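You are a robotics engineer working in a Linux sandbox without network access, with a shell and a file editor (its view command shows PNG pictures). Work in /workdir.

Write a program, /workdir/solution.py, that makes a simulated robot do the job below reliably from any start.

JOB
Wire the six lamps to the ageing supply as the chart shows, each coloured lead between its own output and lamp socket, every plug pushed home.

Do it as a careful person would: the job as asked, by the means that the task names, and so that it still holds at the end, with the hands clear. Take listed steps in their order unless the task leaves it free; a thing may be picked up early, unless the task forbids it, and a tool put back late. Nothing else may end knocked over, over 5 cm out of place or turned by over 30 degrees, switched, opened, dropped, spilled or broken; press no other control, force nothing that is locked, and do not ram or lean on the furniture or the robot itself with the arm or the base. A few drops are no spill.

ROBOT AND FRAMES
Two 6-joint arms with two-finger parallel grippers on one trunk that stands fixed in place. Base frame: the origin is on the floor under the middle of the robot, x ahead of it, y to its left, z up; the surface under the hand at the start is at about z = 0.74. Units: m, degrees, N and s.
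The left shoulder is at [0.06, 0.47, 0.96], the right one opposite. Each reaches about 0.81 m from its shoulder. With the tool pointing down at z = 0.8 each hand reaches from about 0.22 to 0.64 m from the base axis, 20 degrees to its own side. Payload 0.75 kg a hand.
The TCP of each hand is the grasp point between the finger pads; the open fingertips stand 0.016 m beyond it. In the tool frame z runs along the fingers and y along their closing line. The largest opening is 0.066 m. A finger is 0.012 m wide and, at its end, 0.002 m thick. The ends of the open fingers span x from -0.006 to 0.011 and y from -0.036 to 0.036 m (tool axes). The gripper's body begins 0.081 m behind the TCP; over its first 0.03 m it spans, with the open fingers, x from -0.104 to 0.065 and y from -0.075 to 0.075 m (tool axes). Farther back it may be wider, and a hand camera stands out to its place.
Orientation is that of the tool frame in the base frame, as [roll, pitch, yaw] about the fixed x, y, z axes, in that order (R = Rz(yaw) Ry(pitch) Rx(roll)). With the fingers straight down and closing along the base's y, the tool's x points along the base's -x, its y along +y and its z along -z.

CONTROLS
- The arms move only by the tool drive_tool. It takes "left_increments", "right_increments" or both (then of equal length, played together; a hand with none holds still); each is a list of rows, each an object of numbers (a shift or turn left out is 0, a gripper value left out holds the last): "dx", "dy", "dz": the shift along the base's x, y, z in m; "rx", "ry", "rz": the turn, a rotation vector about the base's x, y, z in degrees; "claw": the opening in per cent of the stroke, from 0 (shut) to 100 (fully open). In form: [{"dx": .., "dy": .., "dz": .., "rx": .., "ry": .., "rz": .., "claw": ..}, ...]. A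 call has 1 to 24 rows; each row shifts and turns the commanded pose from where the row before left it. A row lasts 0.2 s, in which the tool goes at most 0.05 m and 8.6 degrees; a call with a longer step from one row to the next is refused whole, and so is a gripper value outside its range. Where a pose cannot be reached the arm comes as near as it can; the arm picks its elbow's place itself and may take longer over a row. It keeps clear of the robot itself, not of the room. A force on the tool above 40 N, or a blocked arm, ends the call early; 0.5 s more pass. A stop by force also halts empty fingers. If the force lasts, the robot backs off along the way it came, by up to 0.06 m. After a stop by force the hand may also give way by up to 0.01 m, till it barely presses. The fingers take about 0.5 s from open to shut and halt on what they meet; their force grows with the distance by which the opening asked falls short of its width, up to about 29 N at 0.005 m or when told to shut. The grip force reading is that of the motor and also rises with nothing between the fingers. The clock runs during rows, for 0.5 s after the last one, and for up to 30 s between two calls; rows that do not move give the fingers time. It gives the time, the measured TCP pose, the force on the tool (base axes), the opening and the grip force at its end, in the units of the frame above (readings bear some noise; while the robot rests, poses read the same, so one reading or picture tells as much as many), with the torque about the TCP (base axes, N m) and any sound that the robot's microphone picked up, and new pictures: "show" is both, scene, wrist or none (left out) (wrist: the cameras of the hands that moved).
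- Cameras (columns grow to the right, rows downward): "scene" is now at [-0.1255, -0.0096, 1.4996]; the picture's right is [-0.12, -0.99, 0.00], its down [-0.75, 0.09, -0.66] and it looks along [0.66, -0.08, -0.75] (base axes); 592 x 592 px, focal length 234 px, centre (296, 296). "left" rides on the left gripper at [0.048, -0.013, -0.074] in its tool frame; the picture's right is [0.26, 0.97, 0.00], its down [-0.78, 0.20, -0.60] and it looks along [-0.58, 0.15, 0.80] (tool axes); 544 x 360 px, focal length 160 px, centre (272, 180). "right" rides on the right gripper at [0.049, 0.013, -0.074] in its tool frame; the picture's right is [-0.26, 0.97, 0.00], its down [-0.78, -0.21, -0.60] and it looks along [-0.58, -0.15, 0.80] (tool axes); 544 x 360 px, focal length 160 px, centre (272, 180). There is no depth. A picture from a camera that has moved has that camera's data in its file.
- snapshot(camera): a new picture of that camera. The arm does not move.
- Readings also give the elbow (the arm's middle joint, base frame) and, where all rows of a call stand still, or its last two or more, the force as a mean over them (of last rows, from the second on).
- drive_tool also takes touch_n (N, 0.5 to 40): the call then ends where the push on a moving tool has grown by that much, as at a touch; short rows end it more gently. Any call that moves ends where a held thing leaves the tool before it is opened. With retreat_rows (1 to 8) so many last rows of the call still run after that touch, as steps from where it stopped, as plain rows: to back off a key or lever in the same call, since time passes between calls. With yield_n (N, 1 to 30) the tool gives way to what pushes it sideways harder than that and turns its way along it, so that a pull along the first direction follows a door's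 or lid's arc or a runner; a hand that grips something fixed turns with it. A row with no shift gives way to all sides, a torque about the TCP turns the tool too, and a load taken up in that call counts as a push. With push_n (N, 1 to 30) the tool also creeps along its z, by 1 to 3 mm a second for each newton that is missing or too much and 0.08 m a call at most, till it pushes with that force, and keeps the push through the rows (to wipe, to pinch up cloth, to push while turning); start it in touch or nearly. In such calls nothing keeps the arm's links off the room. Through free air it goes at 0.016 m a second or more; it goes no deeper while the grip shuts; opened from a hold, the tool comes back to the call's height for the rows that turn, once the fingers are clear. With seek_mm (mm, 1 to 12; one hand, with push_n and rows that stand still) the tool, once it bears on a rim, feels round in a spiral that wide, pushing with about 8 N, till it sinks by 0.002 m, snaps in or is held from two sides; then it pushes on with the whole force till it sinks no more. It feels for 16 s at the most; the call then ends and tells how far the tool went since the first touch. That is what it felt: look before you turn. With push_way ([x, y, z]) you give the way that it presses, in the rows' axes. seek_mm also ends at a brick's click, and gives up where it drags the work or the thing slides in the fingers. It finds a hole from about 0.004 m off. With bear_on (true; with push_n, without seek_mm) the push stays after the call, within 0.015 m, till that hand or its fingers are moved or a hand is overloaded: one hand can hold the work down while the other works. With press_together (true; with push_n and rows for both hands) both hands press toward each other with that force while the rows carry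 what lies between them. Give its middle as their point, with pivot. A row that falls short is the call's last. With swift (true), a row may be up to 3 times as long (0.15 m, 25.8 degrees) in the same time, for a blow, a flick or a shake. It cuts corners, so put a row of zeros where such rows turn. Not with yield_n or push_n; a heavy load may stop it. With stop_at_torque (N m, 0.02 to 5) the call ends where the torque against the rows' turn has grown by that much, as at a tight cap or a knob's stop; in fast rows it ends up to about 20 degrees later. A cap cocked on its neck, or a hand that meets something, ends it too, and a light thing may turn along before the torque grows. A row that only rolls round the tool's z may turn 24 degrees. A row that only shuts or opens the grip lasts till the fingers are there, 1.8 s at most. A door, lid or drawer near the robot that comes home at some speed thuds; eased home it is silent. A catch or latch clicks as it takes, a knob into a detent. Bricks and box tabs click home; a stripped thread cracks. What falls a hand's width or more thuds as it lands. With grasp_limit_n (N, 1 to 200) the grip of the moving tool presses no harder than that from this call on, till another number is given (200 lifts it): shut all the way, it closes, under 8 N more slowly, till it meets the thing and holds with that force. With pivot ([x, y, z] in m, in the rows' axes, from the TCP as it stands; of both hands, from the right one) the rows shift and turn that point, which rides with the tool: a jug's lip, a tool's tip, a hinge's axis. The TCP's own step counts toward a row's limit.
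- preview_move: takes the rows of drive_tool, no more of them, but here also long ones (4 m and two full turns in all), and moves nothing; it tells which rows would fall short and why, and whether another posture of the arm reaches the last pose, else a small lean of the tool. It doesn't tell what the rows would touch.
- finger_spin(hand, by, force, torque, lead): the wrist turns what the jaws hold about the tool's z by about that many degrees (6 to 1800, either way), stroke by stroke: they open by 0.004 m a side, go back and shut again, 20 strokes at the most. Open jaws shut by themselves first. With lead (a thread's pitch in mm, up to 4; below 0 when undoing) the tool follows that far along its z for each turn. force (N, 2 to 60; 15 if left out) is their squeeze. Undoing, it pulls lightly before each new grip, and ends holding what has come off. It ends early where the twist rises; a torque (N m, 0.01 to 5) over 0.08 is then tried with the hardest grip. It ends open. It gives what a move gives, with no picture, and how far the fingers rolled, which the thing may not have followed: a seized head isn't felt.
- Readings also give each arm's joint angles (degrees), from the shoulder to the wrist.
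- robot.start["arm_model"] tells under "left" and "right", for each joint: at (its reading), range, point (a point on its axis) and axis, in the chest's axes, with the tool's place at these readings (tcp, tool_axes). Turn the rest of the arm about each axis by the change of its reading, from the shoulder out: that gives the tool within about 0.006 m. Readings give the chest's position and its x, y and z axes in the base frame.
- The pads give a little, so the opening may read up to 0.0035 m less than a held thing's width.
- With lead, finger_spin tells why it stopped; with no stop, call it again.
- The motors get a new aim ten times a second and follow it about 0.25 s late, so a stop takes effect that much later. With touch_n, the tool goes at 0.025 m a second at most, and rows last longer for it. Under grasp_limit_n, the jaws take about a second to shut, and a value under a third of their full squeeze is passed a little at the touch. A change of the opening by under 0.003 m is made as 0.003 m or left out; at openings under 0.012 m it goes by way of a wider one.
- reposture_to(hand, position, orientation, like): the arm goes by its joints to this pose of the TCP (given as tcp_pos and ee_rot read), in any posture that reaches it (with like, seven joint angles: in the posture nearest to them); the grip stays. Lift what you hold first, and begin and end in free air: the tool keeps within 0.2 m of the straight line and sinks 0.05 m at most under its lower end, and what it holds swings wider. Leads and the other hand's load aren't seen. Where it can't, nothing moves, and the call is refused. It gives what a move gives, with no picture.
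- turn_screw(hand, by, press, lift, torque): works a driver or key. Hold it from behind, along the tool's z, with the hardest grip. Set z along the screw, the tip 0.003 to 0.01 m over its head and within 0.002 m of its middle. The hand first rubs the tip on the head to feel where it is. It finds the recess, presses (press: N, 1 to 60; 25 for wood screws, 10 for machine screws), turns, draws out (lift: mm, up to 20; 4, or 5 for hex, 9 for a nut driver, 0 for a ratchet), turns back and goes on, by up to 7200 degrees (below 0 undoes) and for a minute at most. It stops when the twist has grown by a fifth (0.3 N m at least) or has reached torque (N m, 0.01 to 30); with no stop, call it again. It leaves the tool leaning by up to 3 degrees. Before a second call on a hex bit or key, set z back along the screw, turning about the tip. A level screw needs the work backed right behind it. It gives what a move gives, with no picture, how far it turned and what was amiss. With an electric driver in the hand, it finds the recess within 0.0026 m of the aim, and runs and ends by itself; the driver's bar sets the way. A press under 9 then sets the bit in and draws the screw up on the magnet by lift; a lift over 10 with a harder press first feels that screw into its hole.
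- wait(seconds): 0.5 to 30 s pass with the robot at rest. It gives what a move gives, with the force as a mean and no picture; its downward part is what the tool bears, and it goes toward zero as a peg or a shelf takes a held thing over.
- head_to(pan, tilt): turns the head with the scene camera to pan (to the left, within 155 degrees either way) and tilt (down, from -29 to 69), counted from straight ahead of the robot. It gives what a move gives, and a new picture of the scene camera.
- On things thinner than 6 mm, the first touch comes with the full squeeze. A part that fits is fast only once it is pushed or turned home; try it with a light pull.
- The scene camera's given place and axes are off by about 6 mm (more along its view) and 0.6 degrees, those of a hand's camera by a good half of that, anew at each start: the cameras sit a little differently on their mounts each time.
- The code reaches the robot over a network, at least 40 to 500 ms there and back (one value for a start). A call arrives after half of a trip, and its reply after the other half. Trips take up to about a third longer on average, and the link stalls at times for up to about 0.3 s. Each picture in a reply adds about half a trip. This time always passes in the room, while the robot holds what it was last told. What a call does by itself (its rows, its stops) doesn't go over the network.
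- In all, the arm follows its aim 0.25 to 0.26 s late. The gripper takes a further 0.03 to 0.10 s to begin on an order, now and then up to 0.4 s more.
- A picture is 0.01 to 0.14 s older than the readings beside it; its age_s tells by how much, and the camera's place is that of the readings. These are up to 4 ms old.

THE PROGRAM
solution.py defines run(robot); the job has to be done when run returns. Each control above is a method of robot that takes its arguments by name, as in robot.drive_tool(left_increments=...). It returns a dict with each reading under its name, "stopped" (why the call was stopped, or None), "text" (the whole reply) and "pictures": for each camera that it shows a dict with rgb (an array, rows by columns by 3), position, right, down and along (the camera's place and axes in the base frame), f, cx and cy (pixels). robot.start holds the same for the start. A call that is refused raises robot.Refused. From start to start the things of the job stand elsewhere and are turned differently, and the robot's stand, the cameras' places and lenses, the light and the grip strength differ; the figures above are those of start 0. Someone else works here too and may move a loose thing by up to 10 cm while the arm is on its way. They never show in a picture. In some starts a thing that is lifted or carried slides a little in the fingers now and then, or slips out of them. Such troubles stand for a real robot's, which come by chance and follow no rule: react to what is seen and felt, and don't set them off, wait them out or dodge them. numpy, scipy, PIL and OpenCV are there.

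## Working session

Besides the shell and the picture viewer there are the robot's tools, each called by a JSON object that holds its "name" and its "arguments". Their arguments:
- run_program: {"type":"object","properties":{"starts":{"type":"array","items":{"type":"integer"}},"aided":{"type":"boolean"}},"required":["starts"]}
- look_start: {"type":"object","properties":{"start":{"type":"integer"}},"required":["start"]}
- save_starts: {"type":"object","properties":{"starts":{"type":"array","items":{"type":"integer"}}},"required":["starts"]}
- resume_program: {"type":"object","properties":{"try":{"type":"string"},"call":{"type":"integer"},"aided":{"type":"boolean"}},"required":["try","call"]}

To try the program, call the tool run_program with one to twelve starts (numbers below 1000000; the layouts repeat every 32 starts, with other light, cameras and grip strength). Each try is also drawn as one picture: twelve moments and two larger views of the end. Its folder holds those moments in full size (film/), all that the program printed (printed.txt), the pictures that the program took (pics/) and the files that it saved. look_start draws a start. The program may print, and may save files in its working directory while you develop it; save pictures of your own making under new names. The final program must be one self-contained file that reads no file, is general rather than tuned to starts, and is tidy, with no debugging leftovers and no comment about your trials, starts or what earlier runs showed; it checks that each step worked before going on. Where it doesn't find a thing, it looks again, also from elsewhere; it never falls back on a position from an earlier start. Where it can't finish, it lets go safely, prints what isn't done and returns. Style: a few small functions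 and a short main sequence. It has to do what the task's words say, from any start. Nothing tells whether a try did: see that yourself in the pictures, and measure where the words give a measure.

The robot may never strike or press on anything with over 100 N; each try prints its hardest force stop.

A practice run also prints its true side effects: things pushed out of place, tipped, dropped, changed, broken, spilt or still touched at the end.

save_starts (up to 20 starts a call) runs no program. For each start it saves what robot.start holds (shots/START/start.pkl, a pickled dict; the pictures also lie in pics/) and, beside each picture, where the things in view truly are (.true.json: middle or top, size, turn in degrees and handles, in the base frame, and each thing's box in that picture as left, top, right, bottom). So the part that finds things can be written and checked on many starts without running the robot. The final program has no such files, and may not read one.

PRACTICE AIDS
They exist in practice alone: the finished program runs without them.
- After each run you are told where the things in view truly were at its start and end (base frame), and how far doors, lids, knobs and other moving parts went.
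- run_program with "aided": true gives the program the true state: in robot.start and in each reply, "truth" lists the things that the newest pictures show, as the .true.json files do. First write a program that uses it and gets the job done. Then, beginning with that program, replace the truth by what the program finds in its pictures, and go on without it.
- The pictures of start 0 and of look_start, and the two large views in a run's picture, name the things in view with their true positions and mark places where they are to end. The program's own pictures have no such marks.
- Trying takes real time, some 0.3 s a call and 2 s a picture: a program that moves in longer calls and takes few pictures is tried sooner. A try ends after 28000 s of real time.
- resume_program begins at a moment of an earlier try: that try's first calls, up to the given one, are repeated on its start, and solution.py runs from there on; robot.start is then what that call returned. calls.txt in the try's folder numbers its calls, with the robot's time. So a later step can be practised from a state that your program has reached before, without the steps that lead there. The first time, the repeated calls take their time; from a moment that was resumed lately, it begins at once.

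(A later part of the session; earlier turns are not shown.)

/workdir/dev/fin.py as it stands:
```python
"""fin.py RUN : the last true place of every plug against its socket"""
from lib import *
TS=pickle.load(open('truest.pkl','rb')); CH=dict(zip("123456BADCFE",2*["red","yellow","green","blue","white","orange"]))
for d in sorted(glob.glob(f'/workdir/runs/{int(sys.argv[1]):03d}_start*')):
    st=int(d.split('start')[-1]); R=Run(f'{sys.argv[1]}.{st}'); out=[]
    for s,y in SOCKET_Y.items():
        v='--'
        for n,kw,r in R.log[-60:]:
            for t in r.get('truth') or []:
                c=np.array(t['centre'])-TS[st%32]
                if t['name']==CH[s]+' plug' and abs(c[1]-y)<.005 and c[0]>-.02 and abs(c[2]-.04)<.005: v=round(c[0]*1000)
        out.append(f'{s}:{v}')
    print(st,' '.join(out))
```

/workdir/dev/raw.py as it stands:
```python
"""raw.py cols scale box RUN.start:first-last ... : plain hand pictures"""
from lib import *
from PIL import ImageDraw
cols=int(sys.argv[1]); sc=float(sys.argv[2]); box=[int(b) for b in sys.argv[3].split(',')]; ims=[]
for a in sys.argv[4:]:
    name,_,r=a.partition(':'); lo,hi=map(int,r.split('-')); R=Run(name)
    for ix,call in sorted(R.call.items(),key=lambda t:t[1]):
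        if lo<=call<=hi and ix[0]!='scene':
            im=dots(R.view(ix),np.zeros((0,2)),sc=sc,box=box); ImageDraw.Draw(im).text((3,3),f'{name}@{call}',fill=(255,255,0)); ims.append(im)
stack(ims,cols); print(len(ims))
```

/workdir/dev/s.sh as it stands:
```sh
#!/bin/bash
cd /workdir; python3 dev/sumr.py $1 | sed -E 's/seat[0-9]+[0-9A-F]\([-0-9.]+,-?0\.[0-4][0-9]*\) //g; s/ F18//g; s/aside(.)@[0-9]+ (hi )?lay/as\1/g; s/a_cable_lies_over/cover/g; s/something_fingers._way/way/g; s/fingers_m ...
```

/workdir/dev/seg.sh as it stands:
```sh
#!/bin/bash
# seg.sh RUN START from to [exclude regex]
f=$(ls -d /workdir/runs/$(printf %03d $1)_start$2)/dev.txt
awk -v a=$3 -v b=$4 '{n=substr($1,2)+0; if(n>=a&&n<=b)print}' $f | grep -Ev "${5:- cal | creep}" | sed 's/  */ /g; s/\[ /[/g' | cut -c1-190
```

```bash
cd /workdir && sh dev/seg.sh 29 190 56 250 " cal | creep| push |cover|high|sunk" | head -60; cd dev; python3 raw.py 4 1.3 140,40,410,280 29.190:66-110 29.190:170-230
```

```text
[59] closed [1.5 0.7 0.28] 0.012 [-2.2 -1.4 4.8]
[61] held [0.3 -0.4 0. 0. 2.8 0.4] 0.77 at [-74.2 -327.7 58.4 -0.9 -0.9 -21.5]
[63] held [0. -0.4 0.2 0.4 4. 0. ] 0.82 at [-78.7 -413. 63.7 -8.7 1.3 -0. ]
[67] held [-0.2 -0.2 0.3 -0.2 4.8 0.6] 0.77 at [-32.6 -414.3 39.4 -21.1 0.9 0.5]
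[83] pushed 15 [-4.3 -415. 37.6 -21.3 1. 0.2] [-4.6 0.3 2. ] 
[83] touch
[85] held [-0.8 -0.6 2.2 0. -0.3 -0.7] 0.74 at [-64.6 -413.6 40. -21.4 -4.4 0.1]
[89] held [-1.2 -0.4 2.6 -0.4 -1.3 -0.2] 0.77 at [-30.3 -414.9 47.2 -9.9 -1.7 0.5]
[103] pushed 15 [-4.8 -414.7 37.4 -9.8 -1.6 0.4] [3. 2.1 0.1] 
[103] touch
[105] held [-1.6 -0.8 3.7 -0.1 -4.4 -0.8] 0.81 at [-66.2 -414.6 40.2 -9.3 -4.9 0. ]
[109] held [-1.8 -0.5 4. -0.1 -6.3 -0.4] 0.83 at [-32.1 -415.4 40.4 -9.8 -1.6 0.3]
[125] pushed 12 [-1. -414.3 40.3 -10.4 -1.4 0.1] [-5.3 0.7 4.1] snap
[128] seated F [-1.3 -0. 0.3 -10.9 0.5 -0. ] 0.93
[130] found white 0.95[-166 -545 22] 0.81[-62 -382 120] 0.77[-82 -371 52] 0.72[-122 -429 -120]
[130] ===== white 5 3 0
[130] pick right (0, 21, 0) True [-166. -545. 6.5 0. 0. 22.5]
[133] sight 0.87[-174.5 -542.5 4.9 3.7 26.3 -0.9]
[133] pick right (180, 27, 0) False [-174.5 -542.5 4.9 3.7 26.3 -0.9]
[137] sight 0.99[-178.8 -542.1 6.9 2.8 22.2 -0.2]
[139] sight 0.94[-179.4 -542.2 6.5 1.2 24. 0. ]
[145] closed [0.89 -0.9 0.37] 0.0121 [2.4 -0.1 2.7]
[147] held [-22.8 0.6 -3.8 -64.4 -0.4 166.5] 0.67 at [-195.4 -541. 58.8 0.2 24. -1.3]
[147] lay down [-0.1 -0.24 0. ] False
[159] found white 1.18[-125 -332 -105] 0.82[-81 -358 -67] 0.77[-59 -356 112] 0.65[-160 -402 -75]
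[159] ===== white 5 4 0
[159] pick right (0, 27, 0) True [-125.4 -332.6 6.5 -0. -0. -105. ]
[162] sight 0.89[-129.8 -327.3 7.1 -2.2 -1.3 -110. ]
[164] sight 0.83[-129.7 -326.6 7. 0.4 3.7 -110.4]
[170] closed [-1.14 0.7 -3.08] 0.0119 [-2.1 -1. 7.3]
[172] held [-0.4 -0.1 -1.5 0.4 -1.1 1.1] 0.61 at [-121.4 -312.1 58.4 -1.2 -0.1 -109.3]
[174] held [0.8 -0.1 0.2 -0.6 -5.9 1.4] 0.62 at [-78. -79.7 57.8 -1.4 -2.8 0.1]
[178] held [0.9 -0.7 0.6 -0.3 -3.7 -0.1] 0.62 at [-32.6 -76.1 39.9 0.6 2.4 -1.9]
[192] pushed 18 [-8.7 -72.3 39. -0.2 2.5 -1.4] [-6.9 -8.7 -0.7] 
[192] touch
[194] held [-0.8 -0.4 -1.9 -0.4 1.7 0.2] 0.66 at [-67.7 -70.8 31.4 -0.6 8. -1.2]
[198] held [-0.7 -0.1 -1.7 -0.2 0.8 0.6] 0.6 at [-29.7 -73.7 49.4 1.4 -1.4 0.8]
[215] pushed 18 [-2.3 -74.4 39.4 0.5 -1.8 1.2] [-1. 2. 2.1] 
[215] touch
[217] held [4.9 0.8 -3.4 -2. 2.2 1.9] 0.54 at [-59.2 -73. 40. -1.6 -0.8 2.5]
[221] held [3. 0.6 -3.9 -2. -3.3 3.8] 0.6 at [-33.9 -75.3 41.3 0.2 -5.4 1.9]
[223] held [2.3 -0.5 -3.4 0. -2.3 1.7] 0.57 at [-65.3 -75.3 38.3 2.2 -4.1 -0.2]
[227] held [1.3 -0.5 -2.9 0.3 -1.6 1.2] 0.62 at [-33.5 -75.5 39.7 0.4 0.5 -0.3]
[244] pushed 18 [-1.3 -74.4 39.1 -0.4 0.6 -0. ] [-12.4 -16.2 3.1] 
[244] touch
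[245] lay down [-0.1 -0.24 0. ] False
14
```

View /tmp/a.png

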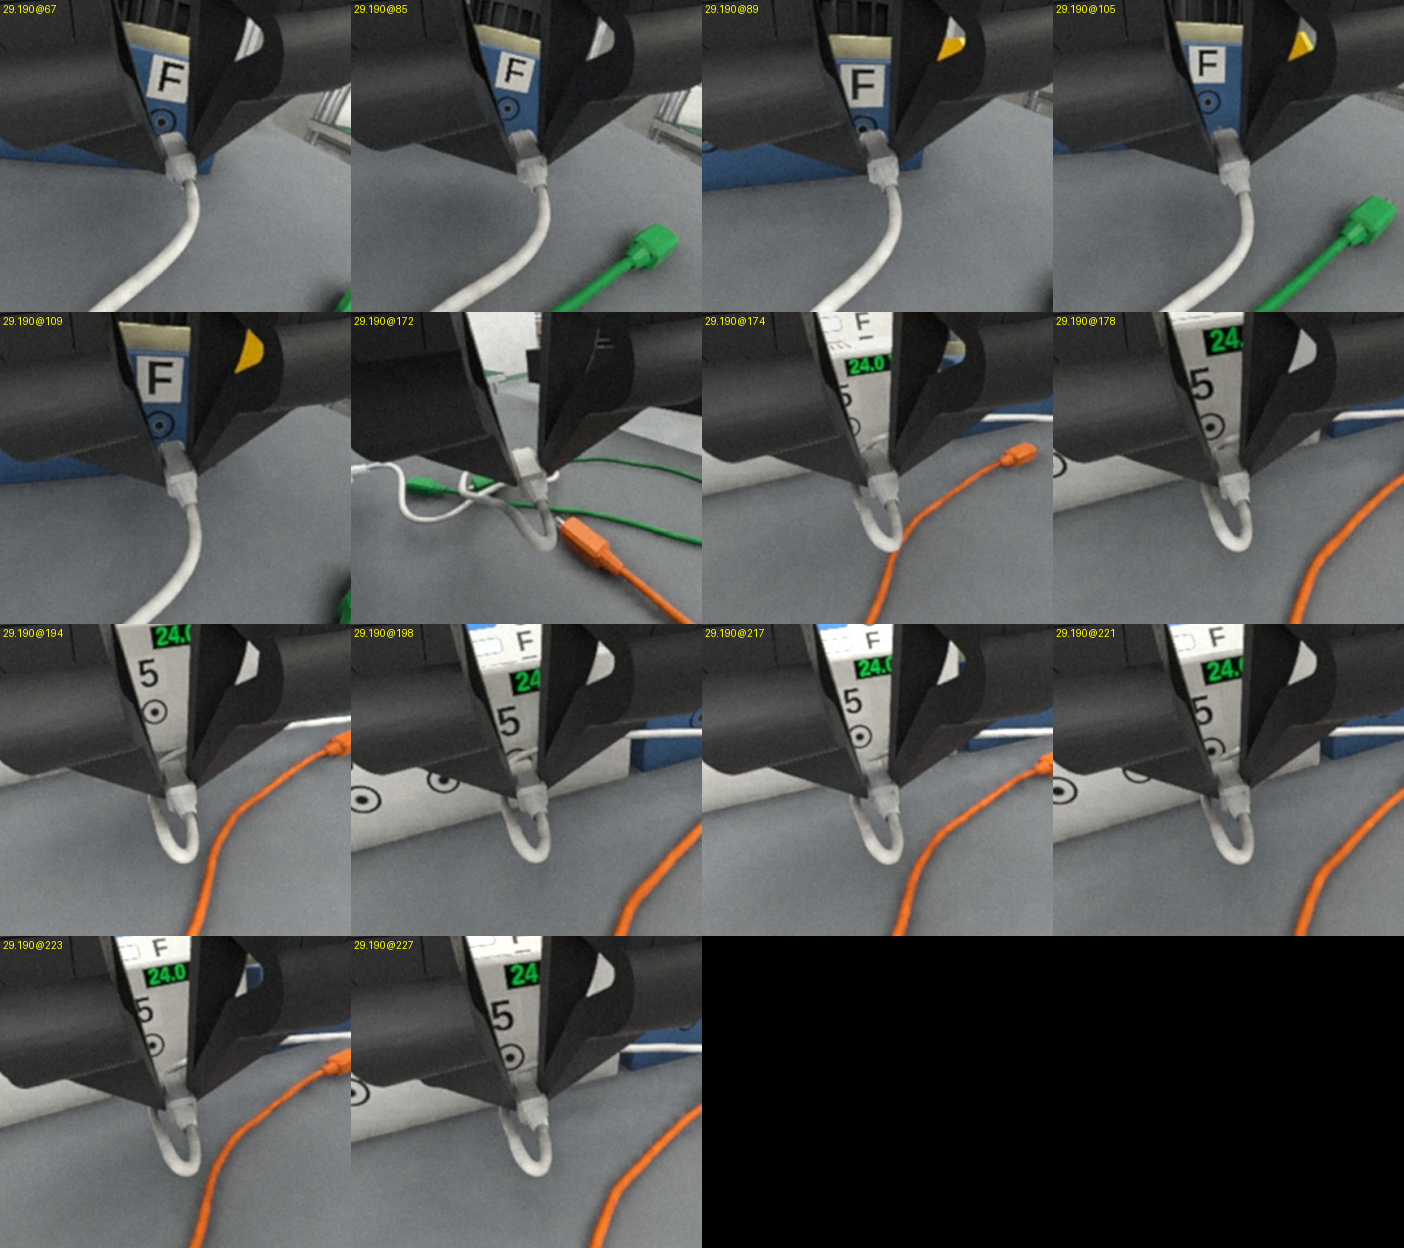

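{"name": "run_program", "arguments": {"starts": [193,194,196,199,202,203,204,205,208,210,216,217], "aided": true}}

```text
start 193: the program ran to its end; ended at 810 s after 609 calls; force stops 0; side effects: none; picture: runs/030_start193/film.png
truly, at the start (base frame, m): red lead middle [0.327, 0.009, 0.743]; red plug middle [0.278, 0.138, 0.746], turned -99.0 degrees; red plug middle [0.327, 0.147, 0.746], turned -53.0 degrees; yellow lead middle [0.388, 0.156, 0.743]; yellow plug middle [0.363, 0.293, 0.746], turned -123.0 degrees; yellow plug middle [0.413, 0.293, 0.746], turned -101.0 degrees; green lead middle [0.369, -0.155, 0.746]; green plug middle [0.385, -0.278, 0.746], turned -121.0 degrees; green plug middle [0.435, -0.281, 0.746], turned 174.0 degrees; blue lead middle [0.277, 0.208, 0.743]; blue plug middle [0.235, 0.34, 0.746], turned -40.0 degrees; blue plug middle [0.284, 0.346, 0.746], turned -125.0 degrees; white lead middle [0.379, -0.218, 0.743]; white plug middle [0.347, -0.353, 0.746], turned -108.0 degrees; white plug middle [0.397, -0.355, 0.746], turned -76.0 degrees; orange lead middle [0.442, 0.028, 0.744]
truly, at the end (base frame, m): red lead middle [0.428, 0.223, 0.758]; red plug middle [0.481, 0.125, 0.78], turned -44.0 degrees; red plug middle [0.481, 0.32, 0.78], turned 97.0 degrees; yellow lead middle [0.419, 0.246, 0.768]; yellow plug middle [0.481, 0.075, 0.78], turned -92.0 degrees; yellow plug middle [0.481, 0.414, 0.78], turned 90.0 degrees; green lead middle [0.419, -0.09, 0.767]; green plug middle [0.481, -0.226, 0.78], turned -97.0 degrees; blue lead middle [0.432, 0.087, 0.764]; blue plug middle [0.481, 0.226, 0.78], turned 88.0 degrees; blue plug middle [0.481, -0.025, 0.78], turned -91.0 degrees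; white lead middle [0.389, -0.233, 0.764]; white plug middle [0.481, -0.075, 0.78], turned -41.0 degrees; white plug middle [0.481, -0.414, 0.78], turned 85.0 degrees; orange lead middle [0.377, -0.189, 0.763]; orange plug middle [0.481, -0.32, 0.78], turned -148.0 degrees
Retrying: stopped in row 4 (right hand): the held thing left the tool; the commanded pose is now the measured one
All six leads are wired as the chart shows: {'orange': '6E', 'yellow': '2A', 'red': '1B', 'green': '3D', 'white': '5F', 'blue': '4C'}

start 194: the program ran to its end; ended at 768 s after 678 calls; force stops 0; side effects: none; picture: runs/030_start194/film.png
truly, at the start (base frame, m): red lead middle [0.37, 0.046, 0.743]; red plug middle [0.305, 0.168, 0.747], turned -72.0 degrees; red plug middle [0.352, 0.184, 0.746], turned 47.0 degrees; yellow lead middle [0.318, 0.204, 0.744]; yellow plug middle [0.321, 0.343, 0.746], turned -118.0 degrees; yellow plug middle [0.369, 0.332, 0.746], turned -138.0 degrees; green lead middle [0.386, -0.338, 0.743]; green plug middle [0.395, -0.433, 0.746], turned 108.0 degrees; green plug middle [0.437, -0.459, 0.746], turned -165.0 degrees; blue lead middle [0.31, 0.3, 0.743]; blue plug middle [0.29, 0.432, 0.746], turned -52.0 degrees; blue plug middle [0.34, 0.44, 0.746], turned 99.0 degrees; white lead middle [0.434, -0.205, 0.743]; white plug middle [0.406, -0.341, 0.746], turned 76.0 degrees; white plug middle [0.456, -0.342, 0.746], turned -70.0 degrees; orange lead middle [0.498, 0.197, 0.743]
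truly, at the end (base frame, m): red lead middle [0.468, 0.21, 0.761]; red plug middle [0.53, 0.369, 0.78], turned 94.0 degrees; yellow lead middle [0.461, 0.287, 0.756]; yellow plug middle [0.53, 0.463, 0.78], turned 94.0 degrees; green lead middle [0.441, -0.05, 0.76]; green plug middle [0.53, -0.176, 0.78], turned -7.0 degrees; blue lead middle [0.461, 0.147, 0.764]; blue plug middle [0.531, 0.276, 0.78], turned 14.0 degrees; white lead middle [0.488, -0.18, 0.761]; white plug middle [0.53, -0.025, 0.78], turned 36.0 degrees; white plug middle [0.531, -0.364, 0.78], turned 85.0 degrees; orange lead middle [0.48, -0.149, 0.754]; orange plug middle [0.531, -0.075, 0.78], turned 103.0 degrees; orange plug middle [0.531, -0.27, 0.78], turned 110.0 degrees; sample lamp middle [0.595, 0.464, 0.848], turned 90.0 degrees; sample lamp middle [0.595, 0.37, 0.848], turned 140.0 degrees
All six leads are wired as the chart shows: {'white': '5F', 'orange': '6E', 'red': '1B', 'blue': '4C', 'yellow': '2A', 'green': '3D'}

start 196: the program ran to its end; ended at 1006 s after 647 calls; force stops 0; side effects: none; picture: runs/030_start196/film.png
truly, at the start (base frame, m): red lead middle [0.326, 0.095, 0.743]; red plug middle [0.296, 0.229, 0.746], turned -81.0 degrees; red plug middle [0.346, 0.235, 0.746], turned -22.0 degrees; yellow lead middle [0.453, 0.364, 0.743]; yellow plug middle [0.441, 0.475, 0.746], turned -120.0 degrees; yellow plug middle [0.487, 0.495, 0.746], turned -100.0 degrees; green lead middle [0.416, -0.208, 0.743]; green plug middle [0.423, -0.31, 0.746], turned -56.0 degrees; green plug middle [0.468, -0.331, 0.746], turned 157.0 degrees; blue lead middle [0.352, 0.358, 0.743]; blue plug middle [0.303, 0.487, 0.746], turned -21.0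 degrees; blue plug middle [0.352, 0.496, 0.746], turned -131.0 degrees; white lead middle [0.446, -0.002, 0.743]; white plug middle [0.385, -0.127, 0.747], turned 75.0 degrees; white plug middle [0.434, -0.14, 0.746], turned -107.0 degrees; orange lead middle [0.393, 0.183, 0.743]
truly, at the end (base frame, m): red lead middle [0.467, 0.342, 0.772]; red plug middle [0.53, 0.275, 0.78], turned 172.0 degrees; red plug middle [0.53, 0.469, 0.78], turned 91.0 degrees; yellow lead middle [0.474, 0.39, 0.768]; yellow plug middle [0.531, 0.225, 0.78], turned -46.0 degrees; yellow plug middle [0.531, 0.564, 0.78], turned -86.0 degrees; green lead middle [0.439, 0.057, 0.76]; green plug middle [0.531, 0.175, 0.78], turned 134.0 degrees; green plug middle [0.531, -0.076, 0.78], turned 152.0 degrees; blue lead middle [0.454, 0.247, 0.761]; blue plug middle [0.531, 0.125, 0.78], turned 136.0 degrees; blue plug middle [0.53, 0.376, 0.78], turned 80.0 degrees; white lead middle [0.502, -0.082, 0.761]; white plug middle [0.531, 0.075, 0.78], turned 116.0 degrees; white plug middle [0.531, -0.264, 0.78], turned -4.0 degrees; orange lead middle [0.493, -0.02, 0.759]
Retrying: no red plug lies there
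All six leads are wired as the chart shows: {'white': '5F', 'orange': '6E', 'blue': '4C', 'yellow': '2A', 'red': '1B', 'green': '3D'}

start 199: the program ran to its end; ended at 825 s after 589 calls; force stops 0; side effects: none; picture: runs/030_start199/film.png
truly, at the start (base frame, m): red lead middle [0.334, -0.007, 0.743]; red plug middle [0.276, 0.106, 0.747], turned 125.0 degrees; red plug middle [0.317, 0.134, 0.746], turned 21.0 degrees; yellow lead middle [0.39, 0.269, 0.743]; yellow plug middle [0.425, 0.403, 0.746], turned -156.0 degrees; yellow plug middle [0.47, 0.383, 0.746], turned -135.0 degrees; green lead middle [0.423, -0.359, 0.743]; green plug middle [0.349, -0.476, 0.746], turned -132.0 degrees; green plug middle [0.395, -0.495, 0.746], turned -90.0 degrees; blue lead middle [0.291, 0.208, 0.743]; blue plug middle [0.286, 0.333, 0.746], turned -106.0 degrees; blue plug middle [0.335, 0.342, 0.746], turned 40.0 degrees; white lead middle [0.253, -0.252, 0.743]; white plug middle [0.272, -0.389, 0.746], turned -91.0 degrees; white plug middle [0.32, -0.373, 0.746], turned -50.0 degrees; orange lead middle [0.414, 0.148, 0.743]
truly, at the end (base frame, m): red lead middle [0.445, 0.227, 0.76]; red plug middle [0.481, 0.125, 0.78], turned 119.0 degrees; red plug middle [0.481, 0.32, 0.78], turned 90.0 degrees; yellow lead middle [0.409, 0.233, 0.764]; yellow plug middle [0.481, 0.414, 0.78], turned 92.0 degrees; green lead middle [0.397, -0.118, 0.766]; green plug middle [0.481, 0.025, 0.78], turned -89.0 degrees; green plug middle [0.481, -0.226, 0.78], turned -96.0 degrees; blue lead middle [0.4, 0.093, 0.764]; blue plug middle [0.481, 0.226, 0.78], turned 27.0 degrees; white lead middle [0.397, -0.247, 0.762]; white plug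 middle [0.481, -0.075, 0.78], turned -83.0 degrees; white plug middle [0.48, -0.413, 0.78], turned 86.0 degrees; orange lead middle [0.373, -0.193, 0.757]; orange plug middle [0.481, -0.32, 0.78], turned 90.0 degrees; orange plug middle [0.481, -0.125, 0.78], turned -152.0 degrees
Retrying: a cable lies over the orange plug
All six leads are wired as the chart shows: {'orange': '6E', 'red': '1B', 'green': '3D', 'white': '5F', 'blue': '4C', 'yellow': '2A'}

start 202: the program ran to its end; ended at 1001 s after 725 calls; force stops 0; side effects: none; picture: runs/030_start202/film.png
truly, at the start (base frame, m): red lead middle [0.245, -0.015, 0.743]; red plug middle [0.246, 0.124, 0.746], turned -125.0 degrees; red plug middle [0.295, 0.115, 0.746], turned -74.0 degrees; yellow lead middle [0.359, 0.201, 0.743]; yellow plug middle [0.322, 0.335, 0.746], turned -119.0 degrees; yellow plug middle [0.372, 0.339, 0.746], turned -94.0 degrees; green lead middle [0.319, -0.259, 0.743]; green plug middle [0.257, -0.383, 0.746], turned -116.0 degrees; green plug middle [0.305, -0.397, 0.746], turned -82.0 degrees; blue lead middle [0.286, 0.302, 0.743]; blue plug middle [0.241, 0.431, 0.746], turned -51.0 degrees; blue plug middle [0.289, 0.442, 0.746], turned -82.0 degrees; white lead middle [0.35, -0.152, 0.743]; white plug middle [0.32, -0.283, 0.746], turned -65.0 degrees; white plug middle [0.37, -0.284, 0.746], turned 72.0 degrees; orange lead middle [0.431, 0.057, 0.743]
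truly, at the end (base frame, m): red lead middle [0.431, 0.203, 0.755]; red plug middle [0.481, 0.32, 0.78], turned -86.0 degrees; yellow lead middle [0.398, 0.245, 0.769]; yellow plug middle [0.48, 0.414, 0.78], turned 99.0 degrees; green lead middle [0.412, -0.072, 0.763]; green plug middle [0.481, -0.226, 0.78], turned 157.0 degrees; blue lead middle [0.415, 0.07, 0.766]; white lead middle [0.393, -0.229, 0.756]; white plug middle [0.48, -0.413, 0.78], turned 90.0 degrees; white plug middle [0.48, -0.075, 0.779], turned -166.0 degrees; orange lead middle [0.432, -0.2, 0.755]; orange plug middle [0.481, -0.125, 0.78], turned -90.0 degrees; orange plug middle [0.481, -0.32, 0.78], turned 67.0 degrees; sample lamp middle [0.545, 0.414, 0.848], turned 90.0 degrees; sample lamp middle [0.545, -0.414, 0.848], turned -170.0 degrees; sample lamp middle [0.545, 0.32, 0.848], turned 140.0 degrees
Retrying: a cable lies over the white plug
Retrying: a cable lies over the white plug
Retrying: a cable lies over the white plug
Retrying: a cable lies over the white plug
All six leads are wired as the chart shows: {'orange': '6E', 'yellow': '2A', 'red': '1B', 'green': '3D', 'white': '5F', 'blue': '4C'}

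start 203: the program ran to its end; ended at 1068 s after 804 calls; force stops 1, the hardest at 40 N; side effects: none; picture: runs/030_start203/film.png
truly, at the start (base frame, m): red lead middle [0.233, -0.088, 0.743]; red plug middle [0.235, 0.051, 0.746], turned -125.0 degrees; red plug middle [0.284, 0.041, 0.746], turned -74.0 degrees; yellow lead middle [0.438, 0.195, 0.743]; yellow plug middle [0.377, 0.316, 0.746], turned 99.0 degrees; yellow plug middle [0.424, 0.333, 0.746], turned 121.0 degrees; green lead middle [0.336, -0.18, 0.744]; green plug middle [0.284, -0.309, 0.746], turned 157.0 degrees; green plug middle [0.333, -0.318, 0.747], turned -99.0 degrees; blue lead middle [0.241, 0.306, 0.743]; blue plug middle [0.264, 0.443, 0.746], turned -67.0 degrees; blue plug middle [0.311, 0.426, 0.746], turned -152.0 degrees; white lead middle [0.379, -0.246, 0.743]; white plug middle [0.412, -0.38, 0.746], turned 147.0 degrees; white plug middle [0.458, -0.36, 0.746], turned 62.0 degrees; orange lead middle [0.372, 0.1, 0.743]
truly, at the end (base frame, m): red lead middle [0.354, 0.219, 0.757]; red plug middle [0.48, 0.32, 0.78], turned 92.0 degrees; red plug middle [0.481, 0.125, 0.78], turned -32.0 degrees; yellow lead middle [0.381, 0.244, 0.764]; yellow plug middle [0.481, 0.414, 0.78], turned 92.0 degrees; yellow plug middle [0.481, 0.075, 0.78], turned 143.0 degrees; green lead middle [0.407, -0.097, 0.764]; green plug middle [0.48, 0.025, 0.78], turned -127.0 degrees; green plug middle [0.481, -0.226, 0.78], turned -112.0 degrees; blue lead middle [0.372, 0.107, 0.77]; blue plug middle [0.481, -0.025, 0.78], turned -92.0 degrees; blue plug middle [0.481, 0.226, 0.78], turned 16.0 degrees; white lead middle [0.383, -0.244, 0.762];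 white plug middle [0.481, -0.075, 0.78], turned -99.0 degrees; white plug middle [0.481, -0.414, 0.78], turned 95.0 degrees; orange lead middle [0.354, -0.22, 0.758]
Retrying: a cable lies over the yellow plug
Retrying: a cable lies over the yellow plug
All six leads are wired as the chart shows: {'yellow': '2A', 'red': '1B', 'green': '3D', 'white': '5F', 'orange': '6E', 'blue': '4C'}

start 204: the program ran to its end; ended at 772 s after 661 calls; force stops 0; side effects: none; picture: runs/030_start204/film.png
truly, at the start (base frame, m): red lead middle [0.338, -0.041, 0.743]; red plug middle [0.262, 0.076, 0.746], turned -91.0 degrees; red plug middle [0.308, 0.095, 0.746], turned -40.0 degrees; yellow lead middle [0.332, 0.365, 0.743]; yellow plug middle [0.361, 0.5, 0.746], turned -167.0 degrees; yellow plug middle [0.407, 0.481, 0.746], turned -67.0 degrees; green lead middle [0.237, -0.116, 0.743]; green plug middle [0.268, -0.251, 0.746], turned -89.0 degrees; green plug middle [0.314, -0.231, 0.746], turned -48.0 degrees; blue lead middle [0.334, 0.231, 0.744]; blue plug middle [0.272, 0.356, 0.747], turned -73.0 degrees; blue plug middle [0.318, 0.367, 0.747], turned -69.0 degrees; white lead middle [0.353, -0.252, 0.743]; white plug middle [0.307, -0.383, 0.746], turned -118.0 degrees; white plug middle [0.357, -0.391, 0.746], turned -77.0 degrees; orange lead middle [0.422, 0.182, 0.743]
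truly, at the end (base frame, m): red lead middle [0.428, 0.251, 0.755]; red plug middle [0.481, 0.37, 0.78], turned 95.0 degrees; yellow lead middle [0.432, 0.286, 0.762]; yellow plug middle [0.481, 0.464, 0.78], turned 90.0 degrees; green lead middle [0.422, -0.016, 0.765]; green plug middle [0.481, -0.176, 0.78], turned 16.0 degrees; blue lead middle [0.442, 0.114, 0.76]; white lead middle [0.408, -0.181, 0.76]; white plug middle [0.481, -0.364, 0.78], turned -14.0 degrees; orange lead middle [0.373, -0.169, 0.764]; orange plug middle [0.481, -0.27, 0.78], turned 0.0 degrees; orange plug middle [0.481, -0.075, 0.78], turned -85.0 degrees; sample lamp middle [0.545, 0.464, 0.848], turned 90.0 degrees; sample lamp middle [0.545, 0.37, 0.848], turned 140.0 degrees; sample lamp middle [0.545, -0.364, 0.848], turned -170.0 degrees; sample lamp middle [0.545, 0.276, 0.848], turned -170.0 degrees
Retrying: no green plug lies there
Retrying: the green cable is not there
Retrying: no green plug lies there
All six leads are wired as the chart shows: {'orange': '6E', 'blue': '4C', 'yellow': '2A', 'red': '1B', 'green': '3D', 'white': '5F'}

start 205: the program ran to its end; ended at 1011 s after 830 calls; force stops 0; side effects: none; picture: runs/030_start205/film.png
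truly, at the start (base frame, m): red lead middle [0.414, -0.172, 0.743]; red plug middle [0.325, -0.066, 0.746], turned -84.0 degrees; red plug middle [0.368, -0.041, 0.746], turned -33.0 degrees; yellow lead middle [0.416, 0.101, 0.744]; yellow plug middle [0.369, 0.234, 0.746], turned 161.0 degrees; yellow plug middle [0.391, 0.23, 0.747], turned -69.0 degrees; green lead middle [0.399, -0.423, 0.743]; green plug middle [0.332, -0.545, 0.746], turned -128.0 degrees; green plug middle [0.38, -0.561, 0.746], turned -86.0 degrees; blue lead middle [0.347, 0.274, 0.743]; blue plug middle [0.39, 0.402, 0.746], turned -82.0 degrees; blue plug middle [0.436, 0.382, 0.746], turned -44.0 degrees; white lead middle [0.508, -0.247, 0.743]; white plug middle [0.48, -0.372, 0.746], turned -110.0 degrees; white plug middle [0.527, -0.389, 0.746], turned -134.0 degrees; orange lead middle [0.454, 0.068, 0.743]
truly, at the end (base frame, m): red lead middle [0.471, 0.097, 0.755]; red plug middle [0.53, 0.025, 0.779], turned 11.0 degrees; red plug middle [0.531, 0.22, 0.78], turned 99.0 degrees; yellow lead middle [0.479, 0.135, 0.759]; yellow plug middle [0.531, -0.025, 0.78], turned -90.0 degrees; yellow plug middle [0.531, 0.314, 0.78], turned 87.0 degrees; green lead middle [0.478, -0.233, 0.756]; green plug middle [0.531, -0.075, 0.78], turned 55.0 degrees; green plug middle [0.531, -0.326, 0.78], turned 90.0 degrees; blue lead middle [0.436, -0.001, 0.763]; blue plug middle [0.531, -0.125, 0.78], turned -104.0 degrees; blue plug middle [0.531, 0.126, 0.78], turned -20.0 degrees; white lead middle [0.459, -0.345, 0.768]; white plug middle [0.531, -0.175, 0.78], turned 172.0 degrees; white plug middle [0.531, -0.514, 0.78], turned -93.0 degrees; orange lead middle [0.463, -0.257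, 0.766]
Retrying: no yellow plug lies there
Retrying: a cable lies over the yellow plug
All six leads are wired as the chart shows: {'white': '5F', 'orange': '6E', 'yellow': '2A', 'red': '1B', 'green': '3D', 'blue': '4C'}

start 208: the program ran to its end; ended at 1167 s after 910 calls; force stops 0; side effects: none; picture: runs/030_start208/film.png
truly, at the start (base frame, m): red lead middle [0.267, -0.073, 0.743]; red plug middle [0.239, 0.063, 0.746], turned -121.0 degrees; red plug middle [0.289, 0.064, 0.747], turned 90.0 degrees; yellow lead middle [0.379, 0.13, 0.744]; yellow plug middle [0.371, 0.268, 0.746], turned -51.0 degrees; yellow plug middle [0.421, 0.262, 0.746], turned -35.0 degrees; green lead middle [0.27, -0.241, 0.744]; green plug middle [0.279, -0.38, 0.746], turned -165.0 degrees; green plug middle [0.327, -0.367, 0.746], turned -163.0 degrees; blue lead middle [0.272, 0.156, 0.743]; blue plug middle [0.224, 0.275, 0.746], turned -105.0 degrees; blue plug middle [0.272, 0.29, 0.746], turned -72.0 degrees; white lead middle [0.431, -0.343, 0.743]; white plug middle [0.365, -0.463, 0.746], turned -140.0 degrees; white plug middle [0.411, -0.481, 0.746], turned -105.0 degrees; orange lead middle [0.389, -0.004, 0.744]
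truly, at the end (base frame, m): red lead middle [0.397, 0.143, 0.761]; red plug middle [0.481, 0.27, 0.78], turned 151.0 degrees; yellow lead middle [0.394, 0.174, 0.759]; yellow plug middle [0.481, 0.364, 0.78], turned 90.0 degrees; green lead middle [0.411, -0.115, 0.765]; green plug middle [0.481, -0.025, 0.78], turned 108.0 degrees; green plug middle [0.481, -0.276, 0.78], turned -39.0 degrees; blue lead middle [0.382, 0.089, 0.759]; blue plug middle [0.481, -0.074, 0.78], turned 87.0 degrees; white lead middle [0.408, -0.283, 0.763]; white plug middle [0.481, -0.125, 0.78], turned -142.0 degrees; white plug middle [0.481, -0.464, 0.78], turned -95.0 degrees; orange lead middle [0.43, -0.204, 0.758]; orange plug middle [0.481, -0.175, 0.78], turned -147.0 degrees; orange plug middle [0.48, -0.369, 0.78], turned 89.0 degrees; sample lamp middle [0.545, -0.464, 0.848], turned -170.0 degrees
A plug was heard to come out; checking them all.
Retrying: something is in the fingers' way
A plug was heard to come out; checking them all.
Retrying: something is in the fingers' way
Retrying: a cable lies over the yellow plug
Retrying: a cable lies over the yellow plug
Retrying: something is in the fingers' way
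All six leads are wired as the chart shows: {'orange': '6E', 'blue': '4C', 'yellow': '2A', 'red': '1B', 'green': '3D', 'white': '5F'}

start 210: the program ran to its end; ended at 1058 s after 641 calls; force stops 0; side effects: none; picture: runs/030_start210/film.png
truly, at the start (base frame, m): red lead middle [0.254, -0.006, 0.742]; red plug middle [0.279, 0.13, 0.746], turned -109.0 degrees; red plug middle [0.326, 0.112, 0.746], turned -22.0 degrees; yellow lead middle [0.45, 0.343, 0.743]; yellow plug middle [0.381, 0.463, 0.746], turned -104.0 degrees; yellow plug middle [0.428, 0.48, 0.746], turned -79.0 degrees; green lead middle [0.319, -0.167, 0.743]; green plug middle [0.268, -0.296, 0.746], turned -121.0 degrees; green plug middle [0.318, -0.305, 0.746], turned -79.0 degrees; blue lead middle [0.336, 0.335, 0.743]; blue plug middle [0.286, 0.464, 0.746], turned -37.0 degrees; blue plug middle [0.335, 0.473, 0.746], turned -122.0 degrees; white lead middle [0.394, -0.231, 0.743]; white plug middle [0.376, -0.368, 0.746], turned -107.0 degrees; white plug middle [0.426, -0.366, 0.746], turned -65.0 degrees; orange lead middle [0.511, -0.021, 0.743]
truly, at the end (base frame, m): red lead middle [0.407, 0.254, 0.756]; red plug middle [0.53, 0.369, 0.78], turned 90.0 degrees; red plug middle [0.531, 0.175, 0.78], turned -32.0 degrees; yellow lead middle [0.438, 0.295, 0.768]; yellow plug middle [0.531, 0.125, 0.78], turned -94.0 degrees; yellow plug middle [0.53, 0.464, 0.781], turned 96.0 degrees; green lead middle [0.498, -0.035, 0.763]; green plug middle [0.531, -0.176, 0.78], turned -44.0 degrees; green plug middle [0.531, 0.075, 0.78], turned -90.0 degrees; blue lead middle [0.486, 0.14, 0.764]; blue plug middle [0.531, 0.276, 0.78], turned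 -88.0 degrees; blue plug middle [0.531, 0.025, 0.78], turned -178.0 degrees; white lead middle [0.437, -0.194, 0.769]; white plug middle [0.531, -0.025, 0.78], turned 159.0 degrees; white plug middle [0.531, -0.364, 0.78], turned 91.0 degrees; orange lead middle [0.428, -0.164, 0.761]
All six leads are wired as the chart shows: {'red': '1B', 'orange': '6E', 'green': '3D', 'blue': '4C', 'white': '5F', 'yellow': '2A'}

start 216: the program ran to its end; ended at 808 s after 707 calls; force stops 0; side effects: none; picture: runs/030_start216/film.png
truly, at the start (base frame, m): red lead middle [0.284, -0.029, 0.743]; red plug middle [0.245, 0.106, 0.746], turned 81.0 degrees; red plug middle [0.297, 0.108, 0.746], turned -76.0 degrees; yellow lead middle [0.307, 0.261, 0.744]; yellow plug middle [0.362, 0.383, 0.746], turned -33.0 degrees; yellow plug middle [0.408, 0.362, 0.746], turned -2.0 degrees; green lead middle [0.314, -0.258, 0.743]; green plug middle [0.253, -0.383, 0.746], turned -125.0 degrees; green plug middle [0.301, -0.396, 0.746], turned -84.0 degrees; blue lead middle [0.265, 0.163, 0.743]; blue plug middle [0.258, 0.3, 0.747], turned -95.0 degrees; blue plug middle [0.313, 0.295, 0.746], turned 138.0 degrees; white lead middle [0.406, -0.301, 0.743]; white plug middle [0.414, -0.439, 0.746], turned -96.0 degrees; white plug middle [0.462, -0.428, 0.746], turned -55.0 degrees; orange lead middle [0.352, 0.051, 0.743]
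truly, at the end (base frame, m): red lead middle [0.363, 0.203, 0.764]; red plug middle [0.48, 0.32, 0.78], turned 89.0 degrees; yellow lead middle [0.388, 0.239, 0.764]; yellow plug middle [0.48, 0.414, 0.78], turned 79.0 degrees; green lead middle [0.429, -0.089, 0.764]; green plug middle [0.481, -0.226, 0.78], turned 178.0 degrees; blue lead middle [0.411, 0.109, 0.761]; blue plug middle [0.481, -0.024, 0.78], turned -91.0 degrees; white lead middle [0.403, -0.232, 0.764]; white plug middle [0.481, -0.075, 0.78], turned 10.0 degrees; white plug middle [0.481, -0.414, 0.781], turned 77.0 degrees; orange lead middle [0.429, -0.205, 0.755]; orange plug middle [0.481, -0.125, 0.78], turned -42.0 degrees; orange plug middle [0.481, -0.32, 0.78], turned -2.0 degrees; sample lamp middle [0.545, 0.414, 0.848], turned 90.0 degrees; sample lamp middle [0.545, -0.414, 0.848], turned -170.0 degrees
Retrying: a cable lies over the yellow plug
Retrying: a cable lies over the yellow plug
A plug was heard to come out; checking them all.
All six leads are wired as the chart shows: {'orange': '6E', 'blue': '4C', 'red': '1B', 'green': '3D', 'white': '5F', 'yellow': '2A'}

start 217: the program ran to its end; ended at 975 s after 790 calls; force stops 2, the hardest at 40 N; side effects: none; picture: runs/030_start217/film.png
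truly, at the start (base frame, m): red lead middle [0.314, 0.046, 0.743]; red plug middle [0.3, 0.184, 0.746], turned 13.0 degrees; red plug middle [0.35, 0.18, 0.746], turned -5.0 degrees; yellow lead middle [0.461, 0.196, 0.743]; yellow plug middle [0.393, 0.317, 0.746], turned -105.0 degrees; yellow plug middle [0.44, 0.333, 0.746], turned -80.0 degrees; green lead middle [0.305, -0.314, 0.743]; green plug middle [0.352, -0.445, 0.746], turned -79.0 degrees; green plug middle [0.395, -0.419, 0.746], turned -38.0 degrees; blue lead middle [0.281, 0.355, 0.743]; blue plug middle [0.28, 0.494, 0.746], turned -57.0 degrees; blue plug middle [0.329, 0.485, 0.746], turned -142.0 degrees; white lead middle [0.463, -0.189, 0.743]; white plug middle [0.438, -0.325, 0.746], turned -110.0 degrees; white plug middle [0.488, -0.325, 0.746], turned -68.0 degrees; orange lead middle [0.348, 0.142, 0.747]
truly, at the end (base frame, m): red lead middle [0.466, 0.245, 0.758]; red plug middle [0.531, 0.175, 0.78], turned 15.0 degrees; red plug middle [0.531, 0.37, 0.78], turned 89.0 degrees; yellow lead middle [0.436, 0.281, 0.762]; yellow plug middle [0.53, 0.463, 0.78], turned 91.0 degrees; yellow plug middle [0.531, 0.125, 0.78], turned -77.0 degrees; green lead middle [0.479, -0.019, 0.761]; green plug middle [0.531, 0.075, 0.78], turned -94.0 degrees; green plug middle [0.531, -0.176, 0.78], turned 112.0 degrees; blue lead middle [0.447, 0.15, 0.759]; blue plug middle [0.531, 0.276, 0.78], turned -42.0 degrees; blue plug middle [0.531, 0.025, 0.78], turned 83.0 degrees; white lead middle [0.448, -0.196, 0.768]; white plug middle [0.53, -0.026, 0.78], turned 163.0 degrees; white plug middle [0.531, -0.364, 0.78], turned 92.0 degrees; orange lead middle [0.428, -0.172, 0.76]
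Retrying: a cable lies over the yellow plug
Retrying: a cable lies over the yellow plug
Retrying: stopped in row 1 (left hand): the force on the tool passed its limit at 40 N (the readings are from after the stop); the commanded pose is now the measured one
All six leads are wired as the chart shows: {'white': '5F', 'orange': '6E', 'yellow': '2A', 'red': '1B', 'green': '3D', 'blue': '4C'}
```

```bash
cd /workdir; sh dev/s.sh 30 900; cd dev && python3 fin.py 30; cd ..; for d in runs/030_* runs/029_*; do echo -n "$(basename $d | cut -c10-) "; grep seated $d/dev.txt | sed 's/\[ */[/g; s/  */ /g' | awk '{split($4,a,"["); v[$3]=a[2]} END{m=0; for(k in v) if(v[k]<m){m=v[k];s=k}; printf "%s:%s | ", s,m}'; done
```

```text
start193 610 calls: | oE | o6 | yA asy118 ; | y2 | rB | r1 | gD w14 T311:stopped_row_4_(right_h STOP311 ; | g3 w14 | wF asw416 ; | w5 | bC | b4
start194 679 calls: | bC reseat@64 | yA | wF asw140 ; | w5 | oE lay240 ; | o6 hi | rB | r1 | b4 | y2 | gD | g3 miss562 miss582 STOP582 miss601 lay603 ;
start196 648 calls: | wF asw39 ; | w5 | oE lay140 ; | o6 hi | bC | b4 | yA asy317 ; | y2 | rB | r1 T448:no_lies ; tug458 ; | gD | g3 lay573 ;
start199 590 calls: | wF | oE T75:cover ; hi lay92 ; | o6 | rB twin@180 | r1 | gD | g3 | w5 | bC | b4 | yA asy476 ; | y2
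start202 726 calls: | rB | oE | o6 | yA asy159 ; | y2 | r1 | gD | g3 | wF asw392 ; T404:cover ; | w5 T452:cover ; tug461 ; T488:cover ; out5@498 ; T503:cover | bC | b4 | w5 tug594 ; hi reseat@662
start203 805 calls: | rB | bC | yA asidey@103 T106:cover ; T113:cover ; tug122 ; lay156 ; | y2 miss237 STOP237 | r1 | gD miss339 | g3 | wF asw422 ; | w5 miss502 | oE | o6 re6(-1.7)@606 | b4 reF(-1.6)@667 reseat@706 reF(-2.0)@733
start204 662 calls: | oE lay39 ; lay60 ; hi | gD T109:no_lies ; tug118 T121:cable_not ; T128:no_lies | o6 hi | bC hi | b4 | yA asy264 ; | y2 | rB | r1 tug394 ; | gD | g3 | wF asw549 ; | w5
start205 831 calls: | wF asidew@30 w14 lay43 ; tug57 ; | w5 | oE | o6 | yA | y2 T283:no_lies ; tug292 ; T317:cover ; tug325 ; hi w17 miss380 STOP380 lay382 ; out2@396 ; | rB lay449 ; | r1 | gD | g3 | bC | b4 lay671 ; reseat@720 re6(-2.4)@744 reA(-1.6)@781
start208 911 calls: | bC | oE | o6 hi | b4 POP160 outC@199 | bC hi T211:way ; tug220 POP238 out4@251 ; T266:way ; | b4 out4@315 ; tug322 | yA | y2 T389:cover ; tug398 ; T425:cover ; tug434 ; | rB T504:way ; | r1 tug552 ; | gD | g3 | wF asw708 ; | w5 | b4 re6(-2.5)@844
start210 642 calls: | rB | gD | r1 | oE aso156 ; tug169 ; | o6 | g3 | bC | b4 miss385 | wF asw424 ; | w5 | yA asy527 ; | y2
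start216 708 calls: | oE | o6 hi | bC hi | b4 | rB hi | r1 hi | gD | g3 | wF asw358 ; | w5 | yA asy461 ; T473:cover ; reA(-1.8)@517 | y2 T542:cover ; tug551 POP568 out1@592 | r1 | y2
start217 791 calls: | rB | oE lay82 ; | gD | bC | wF asw221 ; | w5 re5(-2.3)@307 STOP321 seat3255(-1.6,0.91) | o6 | yA T374:cover ; | y2 T419:cover ; tug428 T446:stopped_row_1_(left_ha STOP446 ; | r1 | g3 | b4 reseat@612 re5(-1.6)@638 STOP653 re5(-1.7)@683 STOP698 re5(-1.9)@728 seat788A(-1.7,0.93)
193 1:-9 2:-9 3:-10 4:-9 5:-9 6:-- A:-9 B:-9 C:-9 D:-9 E:-9 F:-9
194 1:-9 2:-9 3:-9 4:-9 5:-10 6:-9 A:-10 B:-10 C:-9 D:-10 E:-9 F:-9
196 1:-10 2:-9 3:-9 4:-9 5:-9 6:-9 A:-9 B:-10 C:-10 D:-9 E:-- F:-9
199 1:-9 2:-9 3:-9 4:-9 5:-9 6:-- A:-9 B:-9 C:-9 D:-9 E:-- F:-10
202 1:-9 2:-9 3:-10 4:-9 5:-10 6:-9 A:-10 B:-9 C:-9 D:-9 E:-9 F:-10
203 1:-9 2:-9 3:-10 4:-9 5:-9 6:-- A:-9 B:-10 C:-9 D:-9 E:-9 F:-9
204 1:-9 2:-9 3:-9 4:-9 5:-9 6:-9 A:-9 B:-9 C:-9 D:-9 E:-9 F:-9
205 1:-10 2:-9 3:-9 4:-9 5:-9 6:-- A:-9 B:-9 C:-9 D:-9 E:-- F:-9
208 1:-9 2:-9 3:-9 4:-9 5:-9 6:-9 A:-9 B:-9 C:-9 D:-9 E:-10 F:-9
210 1:-9 2:-9 3:-9 4:-9 5:-9 6:-- A:-10 B:-10 C:-9 D:-9 E:-- F:-9
216 1:-9 2:-9 3:-9 4:-9 5:-9 6:-9 A:-10 B:-10 C:-10 D:-9 E:-9 F:-9
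217 1:-9 2:-9 3:-9 4:-9 5:-10 6:-- A:-10 B:-9 C:-9 D:-9 E:-- F:-9
193 E:-0.9 | 194 C:-0.6 | 196 B:-1. | 199 6:-0.9 | 202 5:-1.3 | 203 F:-1. | 204 A:-0.5 | 205 1:-1.3 | 208 5:-1. | 210 5:-1. | 216 A:-0.9 | 217 A:-1.7 | 160 5:-1. | 163 6:-1.4 | 174 4:-0.8 | 175 4:-0.6 | 181 1:-0.8 | 182 F:-1.5 | 186 6:-0.7 | 187 C:-0.9 | 188 B:-1.2 | 189 3:-1.2 | 190 6:-0.8 | 191 B:-0.7 | 
```

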